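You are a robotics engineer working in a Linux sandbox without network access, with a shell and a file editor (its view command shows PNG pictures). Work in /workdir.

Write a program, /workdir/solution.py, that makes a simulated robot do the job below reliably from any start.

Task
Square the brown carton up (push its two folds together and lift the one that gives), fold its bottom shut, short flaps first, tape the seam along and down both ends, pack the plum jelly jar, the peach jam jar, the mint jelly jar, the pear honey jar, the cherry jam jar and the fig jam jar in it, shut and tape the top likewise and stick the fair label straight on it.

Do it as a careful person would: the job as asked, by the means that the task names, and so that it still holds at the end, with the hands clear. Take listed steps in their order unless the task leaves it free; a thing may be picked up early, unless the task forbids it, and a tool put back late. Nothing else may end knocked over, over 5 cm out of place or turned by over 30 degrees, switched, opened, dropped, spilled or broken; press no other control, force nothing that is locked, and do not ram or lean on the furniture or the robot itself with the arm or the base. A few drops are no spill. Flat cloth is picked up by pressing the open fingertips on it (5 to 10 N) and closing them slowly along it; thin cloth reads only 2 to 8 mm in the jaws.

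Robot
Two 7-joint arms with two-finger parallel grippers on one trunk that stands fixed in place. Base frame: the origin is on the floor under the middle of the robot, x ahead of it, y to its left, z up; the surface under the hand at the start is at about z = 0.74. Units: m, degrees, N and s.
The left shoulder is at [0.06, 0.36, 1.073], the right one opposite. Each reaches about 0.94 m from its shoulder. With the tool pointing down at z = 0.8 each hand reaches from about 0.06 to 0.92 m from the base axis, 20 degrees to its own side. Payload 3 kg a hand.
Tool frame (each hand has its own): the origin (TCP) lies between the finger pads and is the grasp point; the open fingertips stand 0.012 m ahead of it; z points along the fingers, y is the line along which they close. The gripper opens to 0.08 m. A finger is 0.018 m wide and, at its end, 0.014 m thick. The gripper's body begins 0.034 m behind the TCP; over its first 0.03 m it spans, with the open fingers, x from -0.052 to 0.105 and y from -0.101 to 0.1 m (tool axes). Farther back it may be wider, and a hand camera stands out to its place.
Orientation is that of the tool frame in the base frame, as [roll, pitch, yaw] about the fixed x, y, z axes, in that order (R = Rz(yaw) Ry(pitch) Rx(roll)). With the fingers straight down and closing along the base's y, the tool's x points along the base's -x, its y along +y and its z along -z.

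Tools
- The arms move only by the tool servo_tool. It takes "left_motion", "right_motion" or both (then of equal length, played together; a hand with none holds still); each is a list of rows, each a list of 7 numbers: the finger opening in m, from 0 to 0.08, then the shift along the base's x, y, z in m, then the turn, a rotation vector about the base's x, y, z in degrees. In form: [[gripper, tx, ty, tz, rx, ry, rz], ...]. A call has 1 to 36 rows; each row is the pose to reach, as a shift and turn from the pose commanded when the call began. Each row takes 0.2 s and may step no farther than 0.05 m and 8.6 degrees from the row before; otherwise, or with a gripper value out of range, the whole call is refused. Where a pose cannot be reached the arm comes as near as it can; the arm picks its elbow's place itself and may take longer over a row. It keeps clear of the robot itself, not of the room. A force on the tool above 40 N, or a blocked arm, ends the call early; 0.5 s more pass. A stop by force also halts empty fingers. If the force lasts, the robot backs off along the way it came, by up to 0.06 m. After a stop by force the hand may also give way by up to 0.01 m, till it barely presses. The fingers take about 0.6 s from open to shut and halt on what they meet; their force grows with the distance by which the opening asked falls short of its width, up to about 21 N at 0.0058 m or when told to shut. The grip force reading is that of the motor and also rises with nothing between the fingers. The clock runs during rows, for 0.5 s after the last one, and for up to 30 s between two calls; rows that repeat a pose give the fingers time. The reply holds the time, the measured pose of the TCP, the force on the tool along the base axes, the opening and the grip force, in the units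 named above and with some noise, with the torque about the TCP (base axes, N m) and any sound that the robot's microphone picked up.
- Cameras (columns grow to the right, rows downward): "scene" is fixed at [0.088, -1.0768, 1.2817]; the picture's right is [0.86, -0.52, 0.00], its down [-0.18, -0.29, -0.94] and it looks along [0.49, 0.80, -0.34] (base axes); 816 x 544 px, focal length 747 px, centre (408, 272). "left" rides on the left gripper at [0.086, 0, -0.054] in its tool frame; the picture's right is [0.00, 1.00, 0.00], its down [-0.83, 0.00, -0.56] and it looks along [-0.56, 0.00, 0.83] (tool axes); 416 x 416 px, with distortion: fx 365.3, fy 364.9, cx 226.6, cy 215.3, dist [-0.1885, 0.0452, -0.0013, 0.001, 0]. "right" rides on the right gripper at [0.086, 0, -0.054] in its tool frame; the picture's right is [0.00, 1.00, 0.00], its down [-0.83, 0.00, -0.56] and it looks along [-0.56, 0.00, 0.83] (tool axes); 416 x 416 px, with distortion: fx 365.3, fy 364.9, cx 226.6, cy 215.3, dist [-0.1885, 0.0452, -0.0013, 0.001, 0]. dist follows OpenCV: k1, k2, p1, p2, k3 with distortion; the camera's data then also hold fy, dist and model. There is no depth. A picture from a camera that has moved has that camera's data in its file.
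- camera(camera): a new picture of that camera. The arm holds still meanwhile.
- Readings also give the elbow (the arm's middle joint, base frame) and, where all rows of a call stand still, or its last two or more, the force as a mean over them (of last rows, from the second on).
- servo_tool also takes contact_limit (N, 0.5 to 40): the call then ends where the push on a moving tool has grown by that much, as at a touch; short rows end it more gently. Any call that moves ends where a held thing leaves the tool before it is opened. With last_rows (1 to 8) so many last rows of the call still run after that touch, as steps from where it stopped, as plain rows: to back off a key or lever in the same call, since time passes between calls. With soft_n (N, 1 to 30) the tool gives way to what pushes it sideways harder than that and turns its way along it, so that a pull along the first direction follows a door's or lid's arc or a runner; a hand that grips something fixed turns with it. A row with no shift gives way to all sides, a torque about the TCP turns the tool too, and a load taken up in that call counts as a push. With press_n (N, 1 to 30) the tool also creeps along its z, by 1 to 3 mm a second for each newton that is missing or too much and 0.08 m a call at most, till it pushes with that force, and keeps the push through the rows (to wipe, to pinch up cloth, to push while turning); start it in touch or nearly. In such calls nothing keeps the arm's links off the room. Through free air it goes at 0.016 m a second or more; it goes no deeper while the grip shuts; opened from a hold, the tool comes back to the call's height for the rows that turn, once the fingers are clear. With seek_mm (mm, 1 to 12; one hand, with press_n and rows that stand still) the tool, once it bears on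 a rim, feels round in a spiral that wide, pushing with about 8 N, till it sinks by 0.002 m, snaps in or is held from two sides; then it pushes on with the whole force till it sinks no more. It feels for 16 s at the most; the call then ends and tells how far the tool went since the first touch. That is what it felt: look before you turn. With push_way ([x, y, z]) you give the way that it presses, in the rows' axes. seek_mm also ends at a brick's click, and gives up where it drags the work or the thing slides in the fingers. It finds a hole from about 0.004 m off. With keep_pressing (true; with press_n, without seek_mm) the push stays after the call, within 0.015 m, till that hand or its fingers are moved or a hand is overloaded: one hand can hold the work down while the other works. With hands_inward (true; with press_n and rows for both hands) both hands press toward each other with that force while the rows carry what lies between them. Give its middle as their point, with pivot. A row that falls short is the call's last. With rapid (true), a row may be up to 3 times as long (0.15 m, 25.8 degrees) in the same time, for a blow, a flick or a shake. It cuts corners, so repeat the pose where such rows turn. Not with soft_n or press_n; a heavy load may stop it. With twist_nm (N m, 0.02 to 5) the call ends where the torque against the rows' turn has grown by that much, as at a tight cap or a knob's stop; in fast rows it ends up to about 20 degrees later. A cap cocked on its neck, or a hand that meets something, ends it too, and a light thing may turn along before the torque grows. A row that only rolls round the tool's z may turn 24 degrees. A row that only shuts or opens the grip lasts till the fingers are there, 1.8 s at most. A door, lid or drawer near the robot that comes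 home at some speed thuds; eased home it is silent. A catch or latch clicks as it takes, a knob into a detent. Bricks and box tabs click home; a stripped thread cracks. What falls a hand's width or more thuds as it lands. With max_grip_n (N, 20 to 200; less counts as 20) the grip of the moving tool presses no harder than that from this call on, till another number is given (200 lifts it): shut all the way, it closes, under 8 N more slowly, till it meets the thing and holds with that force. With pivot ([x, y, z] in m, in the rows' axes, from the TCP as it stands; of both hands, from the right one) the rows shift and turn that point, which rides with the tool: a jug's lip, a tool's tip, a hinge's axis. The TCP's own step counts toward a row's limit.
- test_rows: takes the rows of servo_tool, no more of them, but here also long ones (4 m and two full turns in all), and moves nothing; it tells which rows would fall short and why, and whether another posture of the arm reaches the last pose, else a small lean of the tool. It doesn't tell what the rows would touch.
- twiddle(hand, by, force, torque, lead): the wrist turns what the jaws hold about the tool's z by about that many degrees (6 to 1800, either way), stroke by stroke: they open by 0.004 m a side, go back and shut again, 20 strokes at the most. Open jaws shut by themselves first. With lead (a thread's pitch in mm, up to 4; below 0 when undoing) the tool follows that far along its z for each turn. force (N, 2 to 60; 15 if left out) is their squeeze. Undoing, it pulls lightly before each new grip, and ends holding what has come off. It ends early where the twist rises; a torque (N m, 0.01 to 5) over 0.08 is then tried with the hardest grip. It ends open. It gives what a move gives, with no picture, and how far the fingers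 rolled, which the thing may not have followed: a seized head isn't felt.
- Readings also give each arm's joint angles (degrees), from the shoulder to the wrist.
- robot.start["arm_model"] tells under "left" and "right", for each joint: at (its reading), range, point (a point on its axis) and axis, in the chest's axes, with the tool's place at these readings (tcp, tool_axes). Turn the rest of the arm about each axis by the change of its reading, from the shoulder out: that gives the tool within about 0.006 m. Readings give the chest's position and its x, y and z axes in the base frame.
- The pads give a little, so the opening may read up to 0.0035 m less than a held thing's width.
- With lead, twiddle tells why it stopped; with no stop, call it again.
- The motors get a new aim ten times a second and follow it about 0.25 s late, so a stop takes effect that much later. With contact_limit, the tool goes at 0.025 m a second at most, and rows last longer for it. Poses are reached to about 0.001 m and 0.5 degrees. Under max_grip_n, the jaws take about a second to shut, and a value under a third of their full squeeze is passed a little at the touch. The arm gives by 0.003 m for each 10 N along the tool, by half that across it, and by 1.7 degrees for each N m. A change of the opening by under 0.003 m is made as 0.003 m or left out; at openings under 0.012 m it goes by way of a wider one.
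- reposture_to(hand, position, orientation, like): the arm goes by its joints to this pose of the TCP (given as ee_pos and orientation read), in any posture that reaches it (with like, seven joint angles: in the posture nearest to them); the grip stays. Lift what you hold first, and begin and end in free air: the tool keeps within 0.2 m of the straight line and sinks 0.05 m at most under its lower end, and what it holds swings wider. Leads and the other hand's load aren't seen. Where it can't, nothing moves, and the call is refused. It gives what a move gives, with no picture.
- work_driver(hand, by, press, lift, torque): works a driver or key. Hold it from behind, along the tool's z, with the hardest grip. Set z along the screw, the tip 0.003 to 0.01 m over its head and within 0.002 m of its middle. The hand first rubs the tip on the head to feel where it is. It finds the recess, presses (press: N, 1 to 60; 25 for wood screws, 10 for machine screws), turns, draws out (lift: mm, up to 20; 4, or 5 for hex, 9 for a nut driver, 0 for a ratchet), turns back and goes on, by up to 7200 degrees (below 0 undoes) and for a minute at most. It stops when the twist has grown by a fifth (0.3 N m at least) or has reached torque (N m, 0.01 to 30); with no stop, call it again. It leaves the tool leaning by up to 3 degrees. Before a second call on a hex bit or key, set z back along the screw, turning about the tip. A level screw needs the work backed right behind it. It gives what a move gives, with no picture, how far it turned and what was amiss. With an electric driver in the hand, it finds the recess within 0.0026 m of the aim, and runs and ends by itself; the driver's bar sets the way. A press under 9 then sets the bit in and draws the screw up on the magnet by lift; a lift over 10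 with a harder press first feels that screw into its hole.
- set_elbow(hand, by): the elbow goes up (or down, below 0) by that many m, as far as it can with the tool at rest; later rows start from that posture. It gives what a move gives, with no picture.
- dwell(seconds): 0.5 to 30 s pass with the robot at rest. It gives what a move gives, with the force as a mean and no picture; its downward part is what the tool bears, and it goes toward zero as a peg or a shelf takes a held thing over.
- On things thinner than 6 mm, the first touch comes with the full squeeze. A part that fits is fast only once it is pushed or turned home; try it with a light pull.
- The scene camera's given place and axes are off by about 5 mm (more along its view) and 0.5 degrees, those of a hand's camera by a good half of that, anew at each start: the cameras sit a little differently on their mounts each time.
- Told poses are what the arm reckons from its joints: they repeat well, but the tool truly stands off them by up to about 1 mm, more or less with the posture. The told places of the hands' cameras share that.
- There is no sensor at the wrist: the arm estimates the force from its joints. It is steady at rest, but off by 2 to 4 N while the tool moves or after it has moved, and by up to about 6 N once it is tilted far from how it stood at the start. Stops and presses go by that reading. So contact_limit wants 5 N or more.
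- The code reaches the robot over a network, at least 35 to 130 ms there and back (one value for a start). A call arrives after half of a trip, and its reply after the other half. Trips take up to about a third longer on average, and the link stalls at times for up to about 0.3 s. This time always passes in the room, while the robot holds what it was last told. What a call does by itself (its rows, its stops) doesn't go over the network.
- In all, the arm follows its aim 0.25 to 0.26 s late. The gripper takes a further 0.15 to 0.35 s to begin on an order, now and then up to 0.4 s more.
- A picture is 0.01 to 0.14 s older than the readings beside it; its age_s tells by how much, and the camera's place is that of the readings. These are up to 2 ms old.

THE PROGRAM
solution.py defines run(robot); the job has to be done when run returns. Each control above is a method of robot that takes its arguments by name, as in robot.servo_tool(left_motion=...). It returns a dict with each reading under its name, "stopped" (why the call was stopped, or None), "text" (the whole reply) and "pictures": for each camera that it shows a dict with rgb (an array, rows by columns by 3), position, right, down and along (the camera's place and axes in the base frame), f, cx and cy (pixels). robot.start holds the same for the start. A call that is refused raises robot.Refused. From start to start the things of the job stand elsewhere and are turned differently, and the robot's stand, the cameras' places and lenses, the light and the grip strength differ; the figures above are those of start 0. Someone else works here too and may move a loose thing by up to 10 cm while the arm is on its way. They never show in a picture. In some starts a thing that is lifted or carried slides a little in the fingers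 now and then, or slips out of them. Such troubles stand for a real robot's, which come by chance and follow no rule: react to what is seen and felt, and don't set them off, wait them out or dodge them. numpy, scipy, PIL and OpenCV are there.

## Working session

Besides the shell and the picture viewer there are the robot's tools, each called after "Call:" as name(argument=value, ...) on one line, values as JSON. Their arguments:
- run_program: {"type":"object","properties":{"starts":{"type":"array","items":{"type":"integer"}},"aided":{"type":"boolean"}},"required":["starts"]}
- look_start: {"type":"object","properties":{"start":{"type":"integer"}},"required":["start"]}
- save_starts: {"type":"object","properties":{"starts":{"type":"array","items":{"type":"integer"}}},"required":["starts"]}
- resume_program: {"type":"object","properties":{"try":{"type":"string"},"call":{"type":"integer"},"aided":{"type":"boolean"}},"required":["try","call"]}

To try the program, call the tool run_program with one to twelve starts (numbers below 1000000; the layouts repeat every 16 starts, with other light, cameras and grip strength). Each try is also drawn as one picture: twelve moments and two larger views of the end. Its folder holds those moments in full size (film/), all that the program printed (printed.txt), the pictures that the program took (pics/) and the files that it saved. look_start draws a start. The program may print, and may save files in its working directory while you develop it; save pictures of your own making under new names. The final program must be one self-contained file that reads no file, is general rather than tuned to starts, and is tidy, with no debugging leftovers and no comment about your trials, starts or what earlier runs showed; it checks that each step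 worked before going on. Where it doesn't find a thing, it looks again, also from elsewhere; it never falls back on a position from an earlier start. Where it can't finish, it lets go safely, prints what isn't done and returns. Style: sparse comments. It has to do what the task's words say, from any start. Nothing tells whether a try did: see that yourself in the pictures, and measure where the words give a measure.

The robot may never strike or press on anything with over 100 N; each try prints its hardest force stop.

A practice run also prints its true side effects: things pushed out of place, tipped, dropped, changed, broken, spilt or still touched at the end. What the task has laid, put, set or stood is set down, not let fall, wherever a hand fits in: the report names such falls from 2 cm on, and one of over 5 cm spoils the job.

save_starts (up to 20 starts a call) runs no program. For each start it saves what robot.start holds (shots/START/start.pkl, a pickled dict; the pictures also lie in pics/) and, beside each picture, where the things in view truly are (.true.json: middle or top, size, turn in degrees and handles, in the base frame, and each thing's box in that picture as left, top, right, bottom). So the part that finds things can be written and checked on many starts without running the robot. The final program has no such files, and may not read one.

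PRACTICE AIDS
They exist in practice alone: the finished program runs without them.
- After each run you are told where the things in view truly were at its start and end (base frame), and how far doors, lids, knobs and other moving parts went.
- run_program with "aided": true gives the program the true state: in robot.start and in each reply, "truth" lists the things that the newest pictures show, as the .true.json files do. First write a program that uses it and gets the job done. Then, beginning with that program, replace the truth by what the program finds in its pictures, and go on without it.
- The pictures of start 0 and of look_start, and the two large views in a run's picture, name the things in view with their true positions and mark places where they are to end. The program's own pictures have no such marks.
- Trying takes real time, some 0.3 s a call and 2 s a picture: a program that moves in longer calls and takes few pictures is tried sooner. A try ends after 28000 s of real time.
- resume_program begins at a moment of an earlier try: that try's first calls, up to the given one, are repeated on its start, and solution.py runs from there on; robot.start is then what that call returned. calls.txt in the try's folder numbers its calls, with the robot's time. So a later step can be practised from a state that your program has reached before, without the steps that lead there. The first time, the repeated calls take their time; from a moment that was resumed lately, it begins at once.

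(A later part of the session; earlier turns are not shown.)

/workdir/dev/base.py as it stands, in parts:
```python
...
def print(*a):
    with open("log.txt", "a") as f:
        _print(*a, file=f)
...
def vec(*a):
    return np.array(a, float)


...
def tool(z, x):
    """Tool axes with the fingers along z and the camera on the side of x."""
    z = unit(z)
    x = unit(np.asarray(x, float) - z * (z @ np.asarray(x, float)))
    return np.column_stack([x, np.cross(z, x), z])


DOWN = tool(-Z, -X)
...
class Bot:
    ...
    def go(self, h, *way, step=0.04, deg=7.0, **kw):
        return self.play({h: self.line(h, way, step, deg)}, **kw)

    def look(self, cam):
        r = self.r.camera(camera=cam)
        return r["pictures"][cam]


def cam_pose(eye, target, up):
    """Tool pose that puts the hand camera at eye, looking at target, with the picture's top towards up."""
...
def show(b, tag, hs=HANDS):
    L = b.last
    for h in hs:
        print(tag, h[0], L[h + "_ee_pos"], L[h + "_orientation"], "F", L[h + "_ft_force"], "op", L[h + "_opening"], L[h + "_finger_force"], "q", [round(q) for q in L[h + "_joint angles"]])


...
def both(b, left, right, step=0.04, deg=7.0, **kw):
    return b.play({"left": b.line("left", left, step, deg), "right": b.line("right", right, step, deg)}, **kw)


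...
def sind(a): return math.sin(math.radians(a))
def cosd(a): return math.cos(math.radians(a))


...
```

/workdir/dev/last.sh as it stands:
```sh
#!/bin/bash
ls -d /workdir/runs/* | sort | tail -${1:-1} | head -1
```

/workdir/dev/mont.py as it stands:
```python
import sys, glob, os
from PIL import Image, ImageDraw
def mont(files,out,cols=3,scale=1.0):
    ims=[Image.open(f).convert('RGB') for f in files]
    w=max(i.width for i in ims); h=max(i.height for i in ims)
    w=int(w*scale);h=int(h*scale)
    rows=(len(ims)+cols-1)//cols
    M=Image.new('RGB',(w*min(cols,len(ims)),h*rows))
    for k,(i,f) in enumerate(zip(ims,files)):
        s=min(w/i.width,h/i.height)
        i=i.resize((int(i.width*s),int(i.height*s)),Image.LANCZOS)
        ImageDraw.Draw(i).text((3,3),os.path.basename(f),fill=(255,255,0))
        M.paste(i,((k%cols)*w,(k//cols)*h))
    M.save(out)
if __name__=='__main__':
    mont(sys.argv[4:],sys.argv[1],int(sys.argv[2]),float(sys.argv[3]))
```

View /workdir/v/a.png

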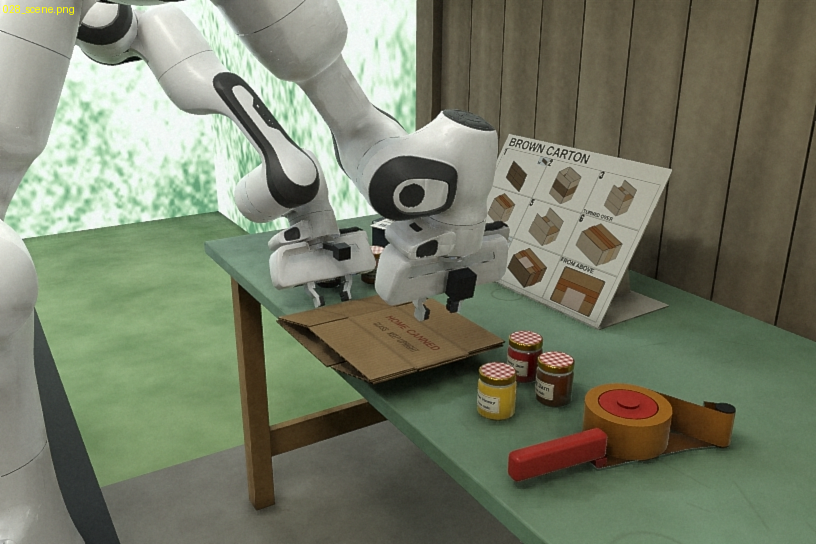

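```bash
cd /workdir
cat > dev/e1.py <<'EOF'
ROLLER=vec(-0.208,-0.034,-0.001)
def gun(c,t,beta):
    R=tool(np.cross(t,Z),Z*cosd(beta)+t*sind(beta))
    return (np.asarray(c,float)-R@ROLLER,R)
def run(robot):
    b = Bot(robot)
    b.go('right', (vec(0.70,-0.49,0.9), DOWN,0.06),(vec(0.70,-0.49,0.767),))
    b.go('right',(None,None,0.0))
    t=-X; y=-0.50
    p,R=cam_pose(vec(0.56,-0.20,0.96),vec(0.62,y,0.76),Y)
    both(b,[(p,R)],[(vec(0.66,-0.49,0.95),),gun((0.70,y,0.80),t,30)]); show(b,'ready')
    b.look('left')
    b.go('right',gun((0.70,y,0.76),t,30),step=0.02); show(b,'near',['right'])
    for z in (0.753,0.750,0.747,0.744):
        b.go('right',gun((0.70,y,z),t,30),step=0.004); show(b,'z%.3f'%z,['right'])
    b.look('left')
    for x in (0.68,0.65,0.61):
        b.go('right',gun((x,y,0.746),t,30),step=0.01); show(b,'x%.3f'%x,['right'])
    b.look('left')
    b.go('right',gun((0.61,y,0.765),t,30),step=0.01); show(b,'lift',['right'])
    b.go('right',gun((0.55,y,0.765),t,55),step=0.01); show(b,'out',['right'])
    b.look('left')
    b.go('right',gun((0.55,y,0.70),t,55),step=0.01); show(b,'down',['right'])
    b.look('left')
    for be in (40,25,10):
        b.go('right',gun((0.55,y,0.70),t,be),deg=4); show(b,'b%d'%be,['right']); b.look('left')
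    b.go('right',gun((0.52,y,0.69),t,10),step=0.01); show(b,'away',['right']); b.look('left')
    print(b.last['truth'])
EOF
cat dev/base.py dev/e1.py > solution.py
```

```text
(no output)
```

Call:
run_program(starts=[12], aided=true)

```text
start 12: the program ran to its end; ended at 33 s after 27 calls; force stops 0; side effects: fair gun is still touched; picture: runs/011_start12/film.png
truly, at the start (base frame, m): plum jelly jar middle [0.68, 0.143, 0.772], turned -65.0 degrees; brown carton inside top [0.71, -0.028, 0.816], turned -90.0 degrees; peach jam jar middle [0.766, 0.143, 0.772], turned -52.0 degrees; mint jelly jar middle [0.852, 0.143, 0.772], turned -74.0 degrees; pear honey jar middle [0.68, -0.343, 0.772], turned -120.0 degrees; cherry jam jar middle [0.766, -0.343, 0.772], turned -102.0 degrees; fig jam jar middle [0.852, -0.343, 0.772], turned -115.0 degrees; fair label middle [0.778, 0.27, 0.815], turned -90.0 degrees; brown carton right bottom flap middle [0.671, -0.205, 0.744], turned to -0.0 degrees (shut 90.0, open 0.0); brown carton back bottom flap middle [0.667, -0.173, 0.751], turned to 0.0 degrees (shut 90.0, open 0.0); brown carton back wall middle [0.75, -0.173, 0.751], turned to 178.0 degrees (shut 90.0, open 0.0); red tape gun middle [0.768, -0.475, 0.769], turned 0.0 degrees; brown carton back top flap middle [0.833, -0.173, 0.751], turned to 0.0 degrees (shut 90.0, open 0.0); brown carton front bottom flap middle [0.667, -0.028, 0.742], turned to 0.0 degrees (shut 90.0, open 0.0); brown carton left bottom flap middle [0.671, 0.005, 0.748], turned to 0.0 degrees (shut 90.0, open 0.0); brown carton left wall middle [0.75, 0.005, 0.748], turned to 2.0 degrees (shut 90.0, open 0.0)
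truly, at the end (base frame, m): plum jelly jar middle [0.68, 0.143, 0.772], turned -65.0 degrees; peach jam jar middle [0.766, 0.143, 0.772], turned -52.0 degrees; mint jelly jar middle [0.852, 0.143, 0.772], turned -74.0 degrees; pear honey jar middle [0.642, -0.323, 0.772], turned -136.0 degrees; cherry jam jar middle [0.766, -0.343, 0.772], turned -102.0 degrees; fig jam jar middle [0.852, -0.343, 0.772], turned -115.0 degrees; fair label middle [0.778, 0.27, 0.815], turned -90.0 degrees; red tape gun middle [0.541, -0.464, 0.842], turned 80.0 degrees; brown carton right bottom flap middle [0.671, -0.205, 0.744], turned to -0.0 degrees (shut 90.0, open 0.0); brown carton back bottom flap middle [0.667, -0.173, 0.751], turned to 0.0 degrees (shut 90.0, open 0.0); brown carton right wall middle [0.75, -0.206, 0.744], turned to 2.0 degrees (shut 90.0, open 0.0); brown carton back wall middle [0.75, -0.173, 0.751], turned to 178.0 degrees (shut 90.0, open 0.0); brown carton back top flap middle [0.833, -0.173, 0.751], turned to 0.0 degrees (shut 90.0, open 0.0); brown carton front bottom flap middle [0.667, -0.028, 0.742], turned to 0.0 degrees (shut 90.0, open 0.0); brown carton left bottom flap middle [0.671, 0.005, 0.748], turned to 0.0 degrees (shut 90.0, open 0.0); brown carton left wall middle [0.75, 0.005, 0.748], turned to 2.0 degrees (shut 90.0, open 0.0)
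truly, parts that move: brown carton right bottom flap turns from 90 (shut) to 0 (open) degrees: -0 at the start, -0 to -0 on the way, -0 at the end; brown carton back bottom flap turns from 90 (shut) to 0 (open) degrees: 0 at the start, 0 to 0 on the way, 0 at the end; brown carton back wall turns from 90 (shut) to 0 (open) degrees: 178 at the start, 178 to 178 on the way, 178 at the end; brown carton back top flap turns from 90 (shut) to 0 (open) degrees: 0 at the start, 0 to 0 on the way, 0 at the end; brown carton front bottom flap turns from 90 (shut) to 0 (open) degrees: 0 at the start, 0 to 0 on the way, 0 at the end; brown carton left bottom flap turns from 90 (shut) to 0 (open) degrees: 0 at the start, 0 to 0 on the way, 0 at the end; brown carton left wall turns from 90 (shut) to 0 (open) degrees: 2 at the start, 2 to 2 on the way, 2 at the end; brown carton right wall turns from 90 (shut) to 0 (open) degrees: 2 at the start, 2 to 2 on the way, 2 at the end
```

```bash
cd /workdir; R=$(dev/last.sh); cut -c1-150 $R/log.txt; python3 dev/mont.py v/a.png 3 1.2 $(ls $R/pics/*.png | grep -v /000_ )
```

```text
ready l [0.566, -0.2989, 0.942] [162.3, 20.3, 83.8] F [0.4, 0.7, 0.3] op 0.08 0.2 q [30, 53, 32, 72, -37, 36, -22]
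ready r [0.6259, -0.4976, 0.9974] [89.8, -60.2, -179.6] F [-1.6, 0.2, -7.5] op 0.022 29.3 q [-36, 42, 2, 90, 64, 114, 13]
near r [0.6269, -0.4989, 0.9637] [84.4, -57.3, -175.7] F [-0.5, -4.6, 7.3] op 0.0229 28.9 q [-37, 46, 3, 89, 65, 114, 9]
z0.753 r [0.6268, -0.4989, 0.957] [83.9, -57.2, -175.2] F [-1.0, -1.3, 8.3] op 0.0236 28.6 q [-37, 47, 3, 88, 65, 114, 8]
z0.750 r [0.628, -0.4983, 0.9513] [84.7, -57.2, -176.4] F [3.8, 0.9, -1.2] op 0.0242 29.4 q [-37, 48, 3, 88, 65, 114, 8]
z0.747 r [0.6264, -0.499, 0.9485] [86.1, -57.8, -177.6] F [2.3, -2.8, 1.5] op 0.0242 29.7 q [-37, 47, 3, 89, 65, 113, 8]
z0.744 r [0.6273, -0.4982, 0.9463] [85.3, -57.4, -177.0] F [0.6, -0.1, 2.1] op 0.0242 28.9 q [-37, 48, 3, 88, 65, 113, 8]
x0.680 r [0.6062, -0.4984, 0.945] [87.4, -58.3, -178.6] F [1.4, -1.3, -1.9] op 0.0257 28.8 q [-37, 45, 2, 93, 63, 112, 6]
x0.650 r [0.5762, -0.4991, 0.9452] [87.6, -58.3, -178.8] F [1.7, -2.6, -0.3] op 0.0257 29.3 q [-38, 41, 1, 99, 61, 113, 3]
x0.610 r [0.5353, -0.4991, 0.9436] [89.7, -60.0, -179.7] F [-1.9, 1.1, -8.1] op 0.022 29.3 q [-38, 37, 0, 106, 58, 112, 0]
lift r [0.5357, -0.4992, 0.9618] [89.6, -60.0, -179.6] F [-1.3, -0.5, -8.3] op 0.022 28.9 q [-38, 35, 0, 107, 58, 113, 2]
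out r [0.3986, -0.4989, 0.9128] [89.9, -35.1, 180.0] F [-1.9, -0.3, -9.3] op 0.022 29.0 q [-45, 29, -3, 125, 46, 110, -38]
down r [0.3995, -0.4985, 0.8478] [90.0, -35.4, -179.8] F [-2.5, 0.4, -6.8] op 0.022 28.9 q [-45, 39, -2, 121, 45, 105, -42]
b40 r [0.4419, -0.4983, 0.8821] [90.3, -51.0, -179.6] F [-4.7, 1.1, -9.4] op 0.0226 29.4 q [-41, 37, -3, 117, 49, 109, -21]
b25 r [0.492, -0.4988, 0.9046] [89.2, -66.0, -178.6] F [-5.8, 1.0, -3.0] op 0.0232 29.5 q [-39, 38, -3, 111, 54, 111, 0]
b10 r [0.547, -0.4981, 0.9141] [84.9, -81.0, -174.6] F [-7.0, -1.8, 0.4] op 0.0239 28.7 q [-36, 42, -2, 102, 59, 113, 20]
away r [0.5175, -0.4989, 0.9024] [88.9, -80.0, -178.7] F [-1.9, 2.1, -5.6] op 0.0232 29.1 q [-35, 41, -5, 107, 57, 112, 15]
[{'name': 'plum jelly jar', 'centre': [0.68, 0.143, 0.772], 'size': [0.052, 0.052, 0.065], 'yaw': -65.0, 'tilt': 0, 'foot_top_z': [0.74, 0.805]}, {'na
```

View /workdir/v/a.png

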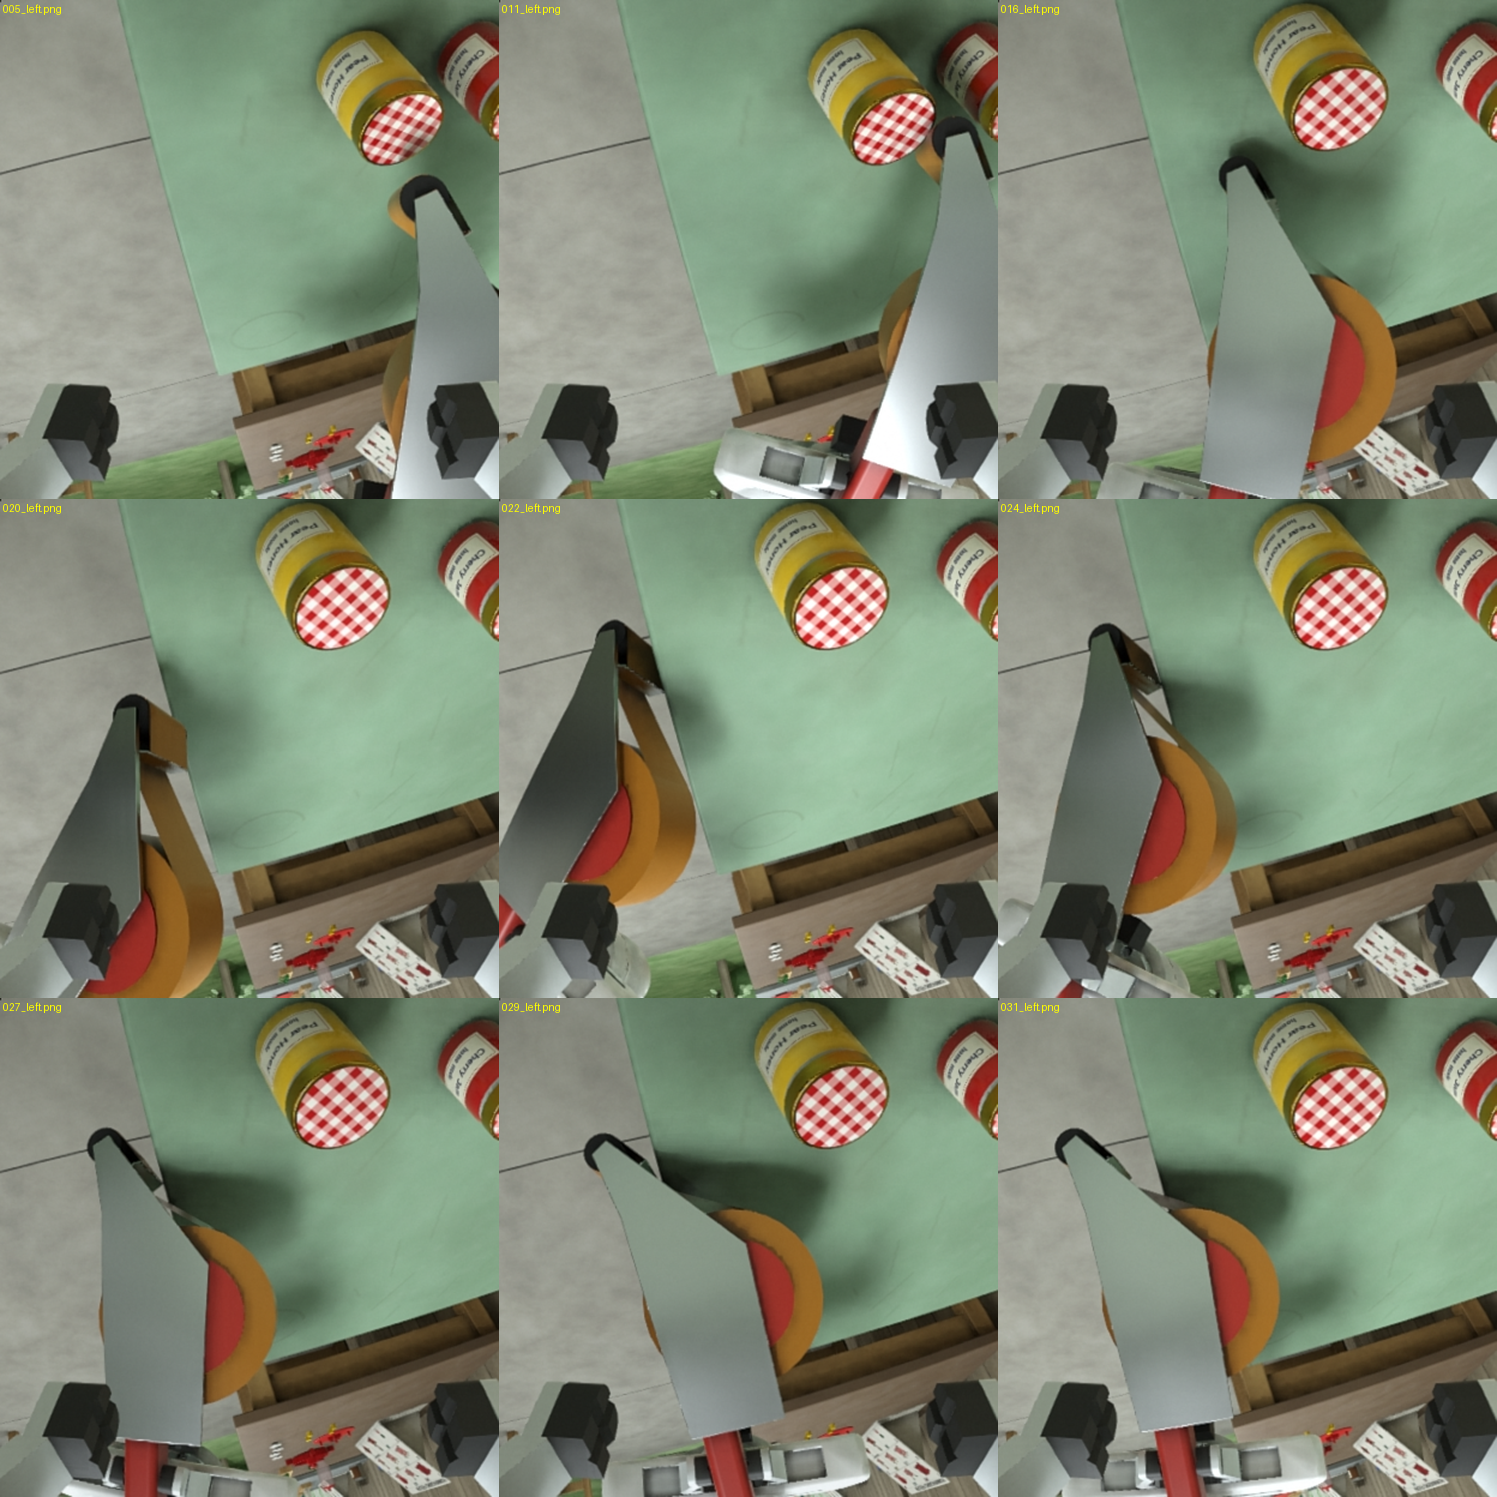

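```bash
cd /workdir; cat dev/base.py; cat dev/e1.py; ls runs
```

```text
import math
import time
import numpy as np
import cv2
from scipy.spatial.transform import Rotation as Rot, Slerp

_print = print
def print(*a):
    with open("log.txt", "a") as f:
        _print(*a, file=f)
np.set_printoptions(precision=4, suppress=True, linewidth=200)
X, Y, Z = np.eye(3)
HANDS = ("left", "right")


def vec(*a):
    return np.array(a, float)


def unit(v):
    v = np.asarray(v, float)
    return v / np.linalg.norm(v)


def turn(axis, deg):
    return Rot.from_rotvec(unit(axis) * math.radians(deg)).as_matrix()


def tool(z, x):
    """Tool axes with the fingers along z and the camera on the side of x."""
    z = unit(z)
    x = unit(np.asarray(x, float) - z * (z @ np.asarray(x, float)))
    return np.column_stack([x, np.cross(z, x), z])


DOWN = tool(-Z, -X)


def angle_between(A, B):
    return math.degrees(Rot.from_matrix(A @ B.T).magnitude())


class Bot:
    def __init__(self, robot):
        self.r = robot
        self.last = robot.start
        self.cmd = {h: self.pose(h) for h in HANDS}
        self.grip = {h: min(0.08, max(0.0, robot.start[h + "_opening"])) for h in HANDS}

    def pose(self, h):
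        return (np.array(self.last[h + "_ee_pos"], float),
                Rot.from_euler("xyz", self.last[h + "_orientation"], degrees=True).as_matrix())

    def force(self, h):
        return np.array(self.last[h + "_ft_force"], float)

    def opening(self, h):
        return self.last[h + "_opening"]

    def rows(self, h, path):
        p0, R0 = self.cmd[h]
        return [[float(g), *map(float, p - p0), *map(float, Rot.from_matrix(R @ R0.T).as_rotvec(degrees=True))]
                for p, R, g in path]

    def play(self, paths, **kw):
        n = max(len(p) for p in paths.values())
        paths = {h: list(p) + [p[-1]] * (n - len(p)) for h, p in paths.items()}
        for i in range(0, n, 36):
            part = {h: p[i:i + 36] for h, p in paths.items()}
            self.last = self.r.servo_tool(**{h + "_motion": self.rows(h, p) for h, p in part.items()}, **kw)
            for h, p in part.items():
                self.cmd[h], self.grip[h] = p[-1][:2], p[-1][2]
            for l in self.last["text"].split("\n"):
                if not l.startswith(("stops so far", "time", "left_", "right_", "chest", "left joints", "right joints")):
                    print("   TEXT", l[:200])
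                    for h in part:
                        if l.startswith(h + " hand out of reach"):
                            self.cmd[h] = self.pose(h)
            if self.last["stopped"]:
                for h in part:
                    self.cmd[h] = self.pose(h)
                return False
        return True

    def line(self, h, way, step=0.04, deg=7.0):
        p0, R0 = self.cmd[h]
        g0 = self.grip[h]
        out = []
        for w in way:
            p, R, g = (tuple(w) + (None, None))[:3]
            p = p0 if p is None else np.asarray(p, float)
            R = R0 if R is None else R
            g = g0 if g is None else g
            n = max(1, math.ceil(np.linalg.norm(p - p0) / step), math.ceil(angle_between(R, R0) / deg))
            rv = Rot.from_matrix(R @ R0.T).as_rotvec()
            out += [(p0 + (p - p0) * k / n, Rot.from_rotvec(rv * k / n).as_matrix() @ R0, g) for k in range(1, n + 1)]
            p0, R0, g0 = p, R, g
        return out

    def go(self, h, *way, step=0.04, deg=7.0, **kw):
        return self.play({h: self.line(h, way, step, deg)}, **kw)

    def look(self, cam):
        r = self.r.camera(camera=cam)
        return r["pictures"][cam]


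def cam_pose(eye, target, up):
    """Tool pose that puts the hand camera at eye, looking at target, with the picture's top towards up."""
    a = unit(np.asarray(target, float) - eye)
    d = -unit(np.asarray(up, float) - a * (a @ np.asarray(up, float)))
    C = np.column_stack([np.cross(d, a), d, a])
    Ct = np.column_stack([vec(0, 1, 0), vec(-0.8271, 0, -0.5621), vec(-0.5621, 0, 0.8271)])
    R = Rot.from_matrix(C @ Ct.T).as_matrix()
    return np.asarray(eye, float) - R @ vec(0.086, 0, -0.054), R


def show(b, tag, hs=HANDS):
    L = b.last
    for h in hs:
        print(tag, h[0], L[h + "_ee_pos"], L[h + "_orientation"], "F", L[h + "_ft_force"], "op", L[h + "_opening"], L[h + "_finger_force"], "q", [round(q) for q in L[h + "_joint angles"]])


def truth(b, cam="scene", names=None, quiet=False):
    r = b.r.camera(camera=cam)
    T = {t["name"].replace("brown carton ", "").replace("brown ", ""): t for t in r.get("truth", [])}
    if not quiet:
        c = T.get("carton")
        print("    TR", c and (c["centre"], c["yaw"], c["tilt"]), {"".join(w[0] for w in n.split()): t["now"] for n, t in sorted(T.items()) if "now" in t})
    return T


def both(b, left, right, step=0.04, deg=7.0, **kw):
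    return b.play({"left": b.line("left", left, step, deg), "right": b.line("right", right, step, deg)}, **kw)


T0 = time.time()


def sind(a): return math.sin(math.radians(a))
def cosd(a): return math.cos(math.radians(a))


def tr(b):
    T = {t["name"].replace("brown carton ", "").replace("brown ", ""): t for t in b.last.get("truth", [])}
    c = T.get("carton")
    print("    tr %.0f/%.0f" % (b.last["time"], time.time() - T0), c and (c["centre"], c["yaw"], c["tilt"]), " ".join("".join(w[0] for w in n.split()) + ":%.0f" % t["now"] for n, t in sorted(T.items()) if "now" in t))
    return T
ROLLER=vec(-0.208,-0.034,-0.001)
def gun(c,t,beta):
    R=tool(np.cross(t,Z),Z*cosd(beta)+t*sind(beta))
    return (np.asarray(c,float)-R@ROLLER,R)
def run(robot):
    b = Bot(robot)
    b.go('right', (vec(0.70,-0.49,0.9), DOWN,0.06),(vec(0.70,-0.49,0.767),))
    b.go('right',(None,None,0.0))
    t=-X; y=-0.50
    p,R=cam_pose(vec(0.56,-0.20,0.96),vec(0.62,y,0.76),Y)
    both(b,[(p,R)],[(vec(0.66,-0.49,0.95),),gun((0.70,y,0.80),t,30)]); show(b,'ready')
    b.look('left')
    b.go('right',gun((0.70,y,0.76),t,30),step=0.02); show(b,'near',['right'])
    for z in (0.753,0.750,0.747,0.744):
        b.go('right',gun((0.70,y,z),t,30),step=0.004); show(b,'z%.3f'%z,['right'])
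    b.look('left')
    for x in (0.68,0.65,0.61):
        b.go('right',gun((x,y,0.746),t,30),step=0.01); show(b,'x%.3f'%x,['right'])
    b.look('left')
    b.go('right',gun((0.61,y,0.765),t,30),step=0.01); show(b,'lift',['right'])
    b.go('right',gun((0.55,y,0.765),t,55),step=0.01); show(b,'out',['right'])
    b.look('left')
    b.go('right',gun((0.55,y,0.70),t,55),step=0.01); show(b,'down',['right'])
    b.look('left')
    for be in (40,25,10):
        b.go('right',gun((0.55,y,0.70),t,be),deg=4); show(b,'b%d'%be,['right']); b.look('left')
    b.go('right',gun((0.52,y,0.69),t,10),step=0.01); show(b,'away',['right']); b.look('left')
    print(b.last['truth'])
002_start9
003_start9
004_start9
005_start9
006_start9
007_start9
008_start0
009_start0
010_start0
011_start12
```

```bash
cd /workdir; cat dev/kin.py dev/cam.py dev/mont.py; ls shots/0 shots/0/pics; cat shots/0/pics/000_scene.true.json | head -120
```

```text
import numpy as np, pickle, math
from scipy.spatial.transform import Rotation as Rot
S=pickle.load(open('/workdir/shots/0/start.pkl','rb'))
CH=np.array(S['chest position'])
def rod(a,t):
    K=np.array([[0,-a[2],a[1]],[a[2],0,-a[0]],[-a[1],a[0],0]])
    return np.eye(3)+math.sin(t)*K+(1-math.cos(t))*K@K
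class Arm:
    def __init__(s,h):
        m=S['arm_model'][h]; s.at=np.array(m['at']); s.rng=np.array(m['range']); s.pt=np.array(m['point'])+CH
        s.ax=np.array(m['axis']); s.ax/=np.linalg.norm(s.ax,axis=1)[:,None]; s.tcp=np.array(m['tcp'])+CH; s.R=Rot.from_matrix(np.array(m['tool_axes']).T).as_matrix()
    def fk(s,q,full=False):
        R=np.eye(3);t=np.zeros(3);P=[];A=[]
        for i in range(7):
            P.append(R@s.pt[i]+t);A.append(R@s.ax[i])
            Ri=rod(s.ax[i],math.radians(q[i]-s.at[i]))
            t=t+R@(s.pt[i]-Ri@s.pt[i]);R=R@Ri
        p=R@s.tcp+t;Rt=R@s.R
        return (p,Rt,np.array(P),np.array(A)) if full else (p,Rt)
    def ik(s,p,R,q0=None,it=100,margin=4,centre=0.0):
        q=np.array(s.at if q0 is None else q0,float)
        lo,hi=s.rng[:,0]+margin,s.rng[:,1]-margin
        lo[3]=28
        for _ in range(it):
            pp,RR,P,A=s.fk(q,True)
            e=np.r_[p-pp,0.2*Rot.from_matrix(R@RR.T).as_rotvec()]
            if np.linalg.norm(e)<1e-4: break
            J=np.vstack([np.cross(A,pp-P).T,0.2*A.T])
            w=np.ones(7)
            for k in range(3):
                Jw=J*w
                dq=w*(Jw.T@np.linalg.solve(Jw@Jw.T+1e-4*np.eye(6),e))
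                bad=((q<=lo+1e-6)&(dq<0))|((q>=hi-1e-6)&(dq>0))
                if not bad.any(): break
                w[bad]=0
            dq=np.degrees(dq); dq*=min(1,15/max(1e-9,np.abs(dq).max()))
            q=np.clip(q+dq,lo,hi)
        return q,np.linalg.norm(e)
    def best(s,p,R,n=25,seed=0):
        rs=np.random.RandomState(seed);out=[]
        for k in range(n):
            q0=s.at+rs.randn(7)*np.array([30,20,40,20,70,40,90])*(k>0)
            q,e=s.ik(p,R,np.clip(q0,s.rng[:,0]+5,s.rng[:,1]-5))
            if e<5e-4: out.append((min((q-s.rng[:,0]).min(),(s.rng[:,1]-q).min()),q))
        out.sort(key=lambda a:-a[0]); return out
ARM={h:Arm(h) for h in ('left','right')}
import json, numpy as np, cv2
from PIL import Image
def load(path):
    c=json.load(open(path.replace('.png','.json')))
    c={k:(np.array(v) if isinstance(v,list) else v) for k,v in c.items()}
    c['rgb']=np.array(Image.open(path).convert('RGB')); return c
def KD(c):
    return np.array([[c['f'],0,c['cx']],[0,c.get('fy',c['f']),c['cy']],[0,0,1.]]),np.array(c.get('dist',np.zeros(5)),float)
def axes(c): return np.array([c['right'],c['down'],c['along']])
def proj(c,P):
    P=np.atleast_2d(P); q=(P-c['position'])@axes(c).T
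    K,D=KD(c); uv,_=cv2.projectPoints(q.reshape(-1,1,3),np.zeros(3),np.zeros(3),K,D); return uv.reshape(-1,2)
def ray(c,uv):
    K,D=KD(c); n=cv2.undistortPointsIter(np.array(uv,float).reshape(-1,1,2),K,D,None,None,(3,30,1e-9)).reshape(-1,2)
    d=np.c_[n,np.ones(len(n))]@axes(c); return d/np.linalg.norm(d,axis=1)[:,None]
def onz(c,uv,z):
    d=ray(c,uv); return c['position']+d*((z-c['position'][2])/d[:,2])[:,None]
def tri(obs):
    A=np.zeros((3,3));b=np.zeros(3)
    for c,uv in obs:
        d=ray(c,uv)[0];M=np.eye(3)-np.outer(d,d);A+=M;b+=M@c['position']
    p=np.linalg.solve(A,b); return p,[np.round(proj(c,p)[0]-uv,1) for c,uv in obs]
def ortho(c,o,u,v,urange,vrange,res=0.0005,grid=0.01):
    us=np.arange(*urange,res);vs=np.arange(*vrange,res)[::-1]
    U,V=np.meshgrid(us,vs);P=o+U[...,None]*u+V[...,None]*v
    uv=proj(c,P.reshape(-1,3)).reshape(*U.shape,2).astype(np.float32)
    im=cv2.remap(c['rgb'],uv[...,0],uv[...,1],cv2.INTER_CUBIC)
    if grid:
        ov=im.copy()
        for g in np.arange(np.ceil(urange[0]/grid),urange[1]/grid):
            x=int(round((g*grid-urange[0])/res));cv2.line(ov,(x,0),(x,len(vs)),(0,255,255),1)
            if g%2==0: cv2.putText(im,f'{g*grid*1000:.0f}',(x+1,10),0,0.35,(255,255,0),1);cv2.putText(ov,f'{g*grid*1000:.0f}',(x+1,10),0,0.35,(255,255,0),1)
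        for g in np.arange(np.ceil(vrange[0]/grid),vrange[1]/grid):
            y=len(vs)-1-int(round((g*grid-vrange[0])/res));cv2.line(ov,(0,y),(len(us),y),(0,255,255),1)
            if g%2==0: cv2.putText(im,f'{g*grid*1000:.0f}',(1,y-1),0,0.35,(255,255,0),1);cv2.putText(ov,f'{g*grid*1000:.0f}',(1,y-1),0,0.35,(255,255,0),1)
        im=cv2.addWeighted(im,0.75,ov,0.25,0)
    return im
import sys, glob, os
from PIL import Image, ImageDraw
def mont(files,out,cols=3,scale=1.0):
    ims=[Image.open(f).convert('RGB') for f in files]
    w=max(i.width for i in ims); h=max(i.height for i in ims)
    w=int(w*scale);h=int(h*scale)
    rows=(len(ims)+cols-1)//cols
    M=Image.new('RGB',(w*min(cols,len(ims)),h*rows))
    for k,(i,f) in enumerate(zip(ims,files)):
        s=min(w/i.width,h/i.height)
        i=i.resize((int(i.width*s),int(i.height*s)),Image.LANCZOS)
        ImageDraw.Draw(i).text((3,3),os.path.basename(f),fill=(255,255,0))
        M.paste(i,((k%cols)*w,(k//cols)*h))
    M.save(out)
if __name__=='__main__':
    mont(sys.argv[4:],sys.argv[1],int(sys.argv[2]),float(sys.argv[3]))
shots/0:
pics
start.pkl

shots/0/pics:
000_left.json
000_left.png
000_left.true.json
000_right.json
000_right.png
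000_right.true.json
000_scene.json
000_scene.png
000_scene.true.json
{"time_s": 0.0, "things": [{"name": "brown carton", "centre": [0.719, 0.002, 0.742], "size": [0.21, 0.091, 0.004], "yaw": -93.0, "tilt": 0, "foot_top_z": [0.74, 0.743]}, {"name": "plum jelly jar", "centre": [0.672, 0.185, 0.772], "size": [0.052, 0.052, 0.065], "yaw": -42.0, "tilt": 0, "foot_top_z": [0.74, 0.805], "box": [313, 252, 340, 291]}, {"name": "brown carton inside", "top": [0.679, 0.004, 0.816], "size": [0.198, 0.133], "yaw": -93.0}, {"name": "peach jam jar", "centre": [0.768, 0.168, 0.772], "size": [0.052, 0.052, 0.065], "yaw": -33.0, "tilt": 0, "foot_top_z": [0.74, 0.805], "box": [360, 246, 386, 284]}, {"name": "mint jelly jar", "centre": [0.875, 0.124, 0.772], "size": [0.052, 0.052, 0.065], "yaw": -79.0, "tilt": 0, "foot_top_z": [0.74, 0.805], "box": [416, 244, 442, 281]}, {"name": "pear honey jar", "centre": [0.666, -0.368, 0.772], "size": [0.052, 0.052, 0.065], "yaw": -82.0, "tilt": 0, "foot_top_z": [0.74, 0.805], "box": [477, 362, 516, 420]}, {"name": "cherry jam jar", "centre": [0.765, -0.307, 0.772], "size": [0.052, 0.052, 0.065], "yaw": -82.0, "tilt": 0, "foot_top_z": [0.74, 0.805], "box": [506, 331, 543, 384]}, {"name": "fig jam jar", "centre": [0.758, -0.384, 0.772], "size": [0.052, 0.052, 0.065], "yaw": -98.0, "tilt": 0, "foot_top_z": [0.74, 0.805], "box": [535, 351, 575, 408]}, {"name": "fair label", "centre": [0.89, 0.277, 0.815], "size": [0.076, 0.1, 0.0], "yaw": -66.0, "tilt": 0, "foot_top_z": [0.814, 0.816], "box": [371, 215, 425, 232]}, {"name": "brown carton right bottom flap", "centre": [0.632, -0.171, 0.744], "handles": [[0.605, -0.147, 0.743]], "moves": "turns", "axis": [0.05, 1.0, -0.03], "pivot": [0.669, -0.173, 0.744], "now": -0.0, "shut_open": [90.0, 0.0], "box": [362,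 348, 444, 383]}, {"name": "brown carton back bottom flap", "centre": [0.63, -0.139, 0.751], "handles": [[0.599, -0.171, 0.751]], "moves": "turns", "axis": [-0.05, -1.0, 0.0], "pivot": [0.666, -0.14, 0.751], "now": 0.0, "shut_open": [90.0, 0.0], "box": [343, 321, 442, 381]}, {"name": "brown carton left bottom flap", "centre": [0.642, 0.039, 0.748], "handles": [[0.612, 0.017, 0.749]], "moves": "turns", "axis": [-0.05, -1.0, 0.03], "pivot": [0.679, 0.037, 0.748], "now": 0.0, "shut_open": [90.0, 0.0], "box": [314, 295, 382, 328]}, {"name": "brown carton right wall", "centre": [0.711, -0.175, 0.744], "moves": "turns", "axis": [-1.0, 0.05, 0.0], "pivot": [0.714, -0.103, 0.743], "now": 2.0, "shut_open": [90.0, 0.0], "box": [444, 359, 492, 373]}, {"name": "brown carton left wall", "centre": [0.72, 0.035, 0.748], "moves": "turns", "axis": [-1.0, 0.05, 0.0], "pivot": [0.717, -0.038, 0.749], "now": 2.0, "shut_open": [90.0, 0.0], "box": [350, 287, 424, 319]}, {"name": "brown carton back wall", "centre": [0.712, -0.142, 0.751], "moves": "turns", "axis": [-1.0, 0.05, 0.0], "pivot": [0.707, -0.247, 0.749], "now": 178.0, "shut_open": [90.0, 0.0], "box": [380, 310, 494, 371]}, {"name": "label feeder", "centre": [0.92, 0.29, 0.777], "size": [0.12, 0.118, 0.075], "yaw": -66.0, "tilt": 0, "foot_top_z": [0.74, 0.815], "box": [372, 210, 443, 262]}]}
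```

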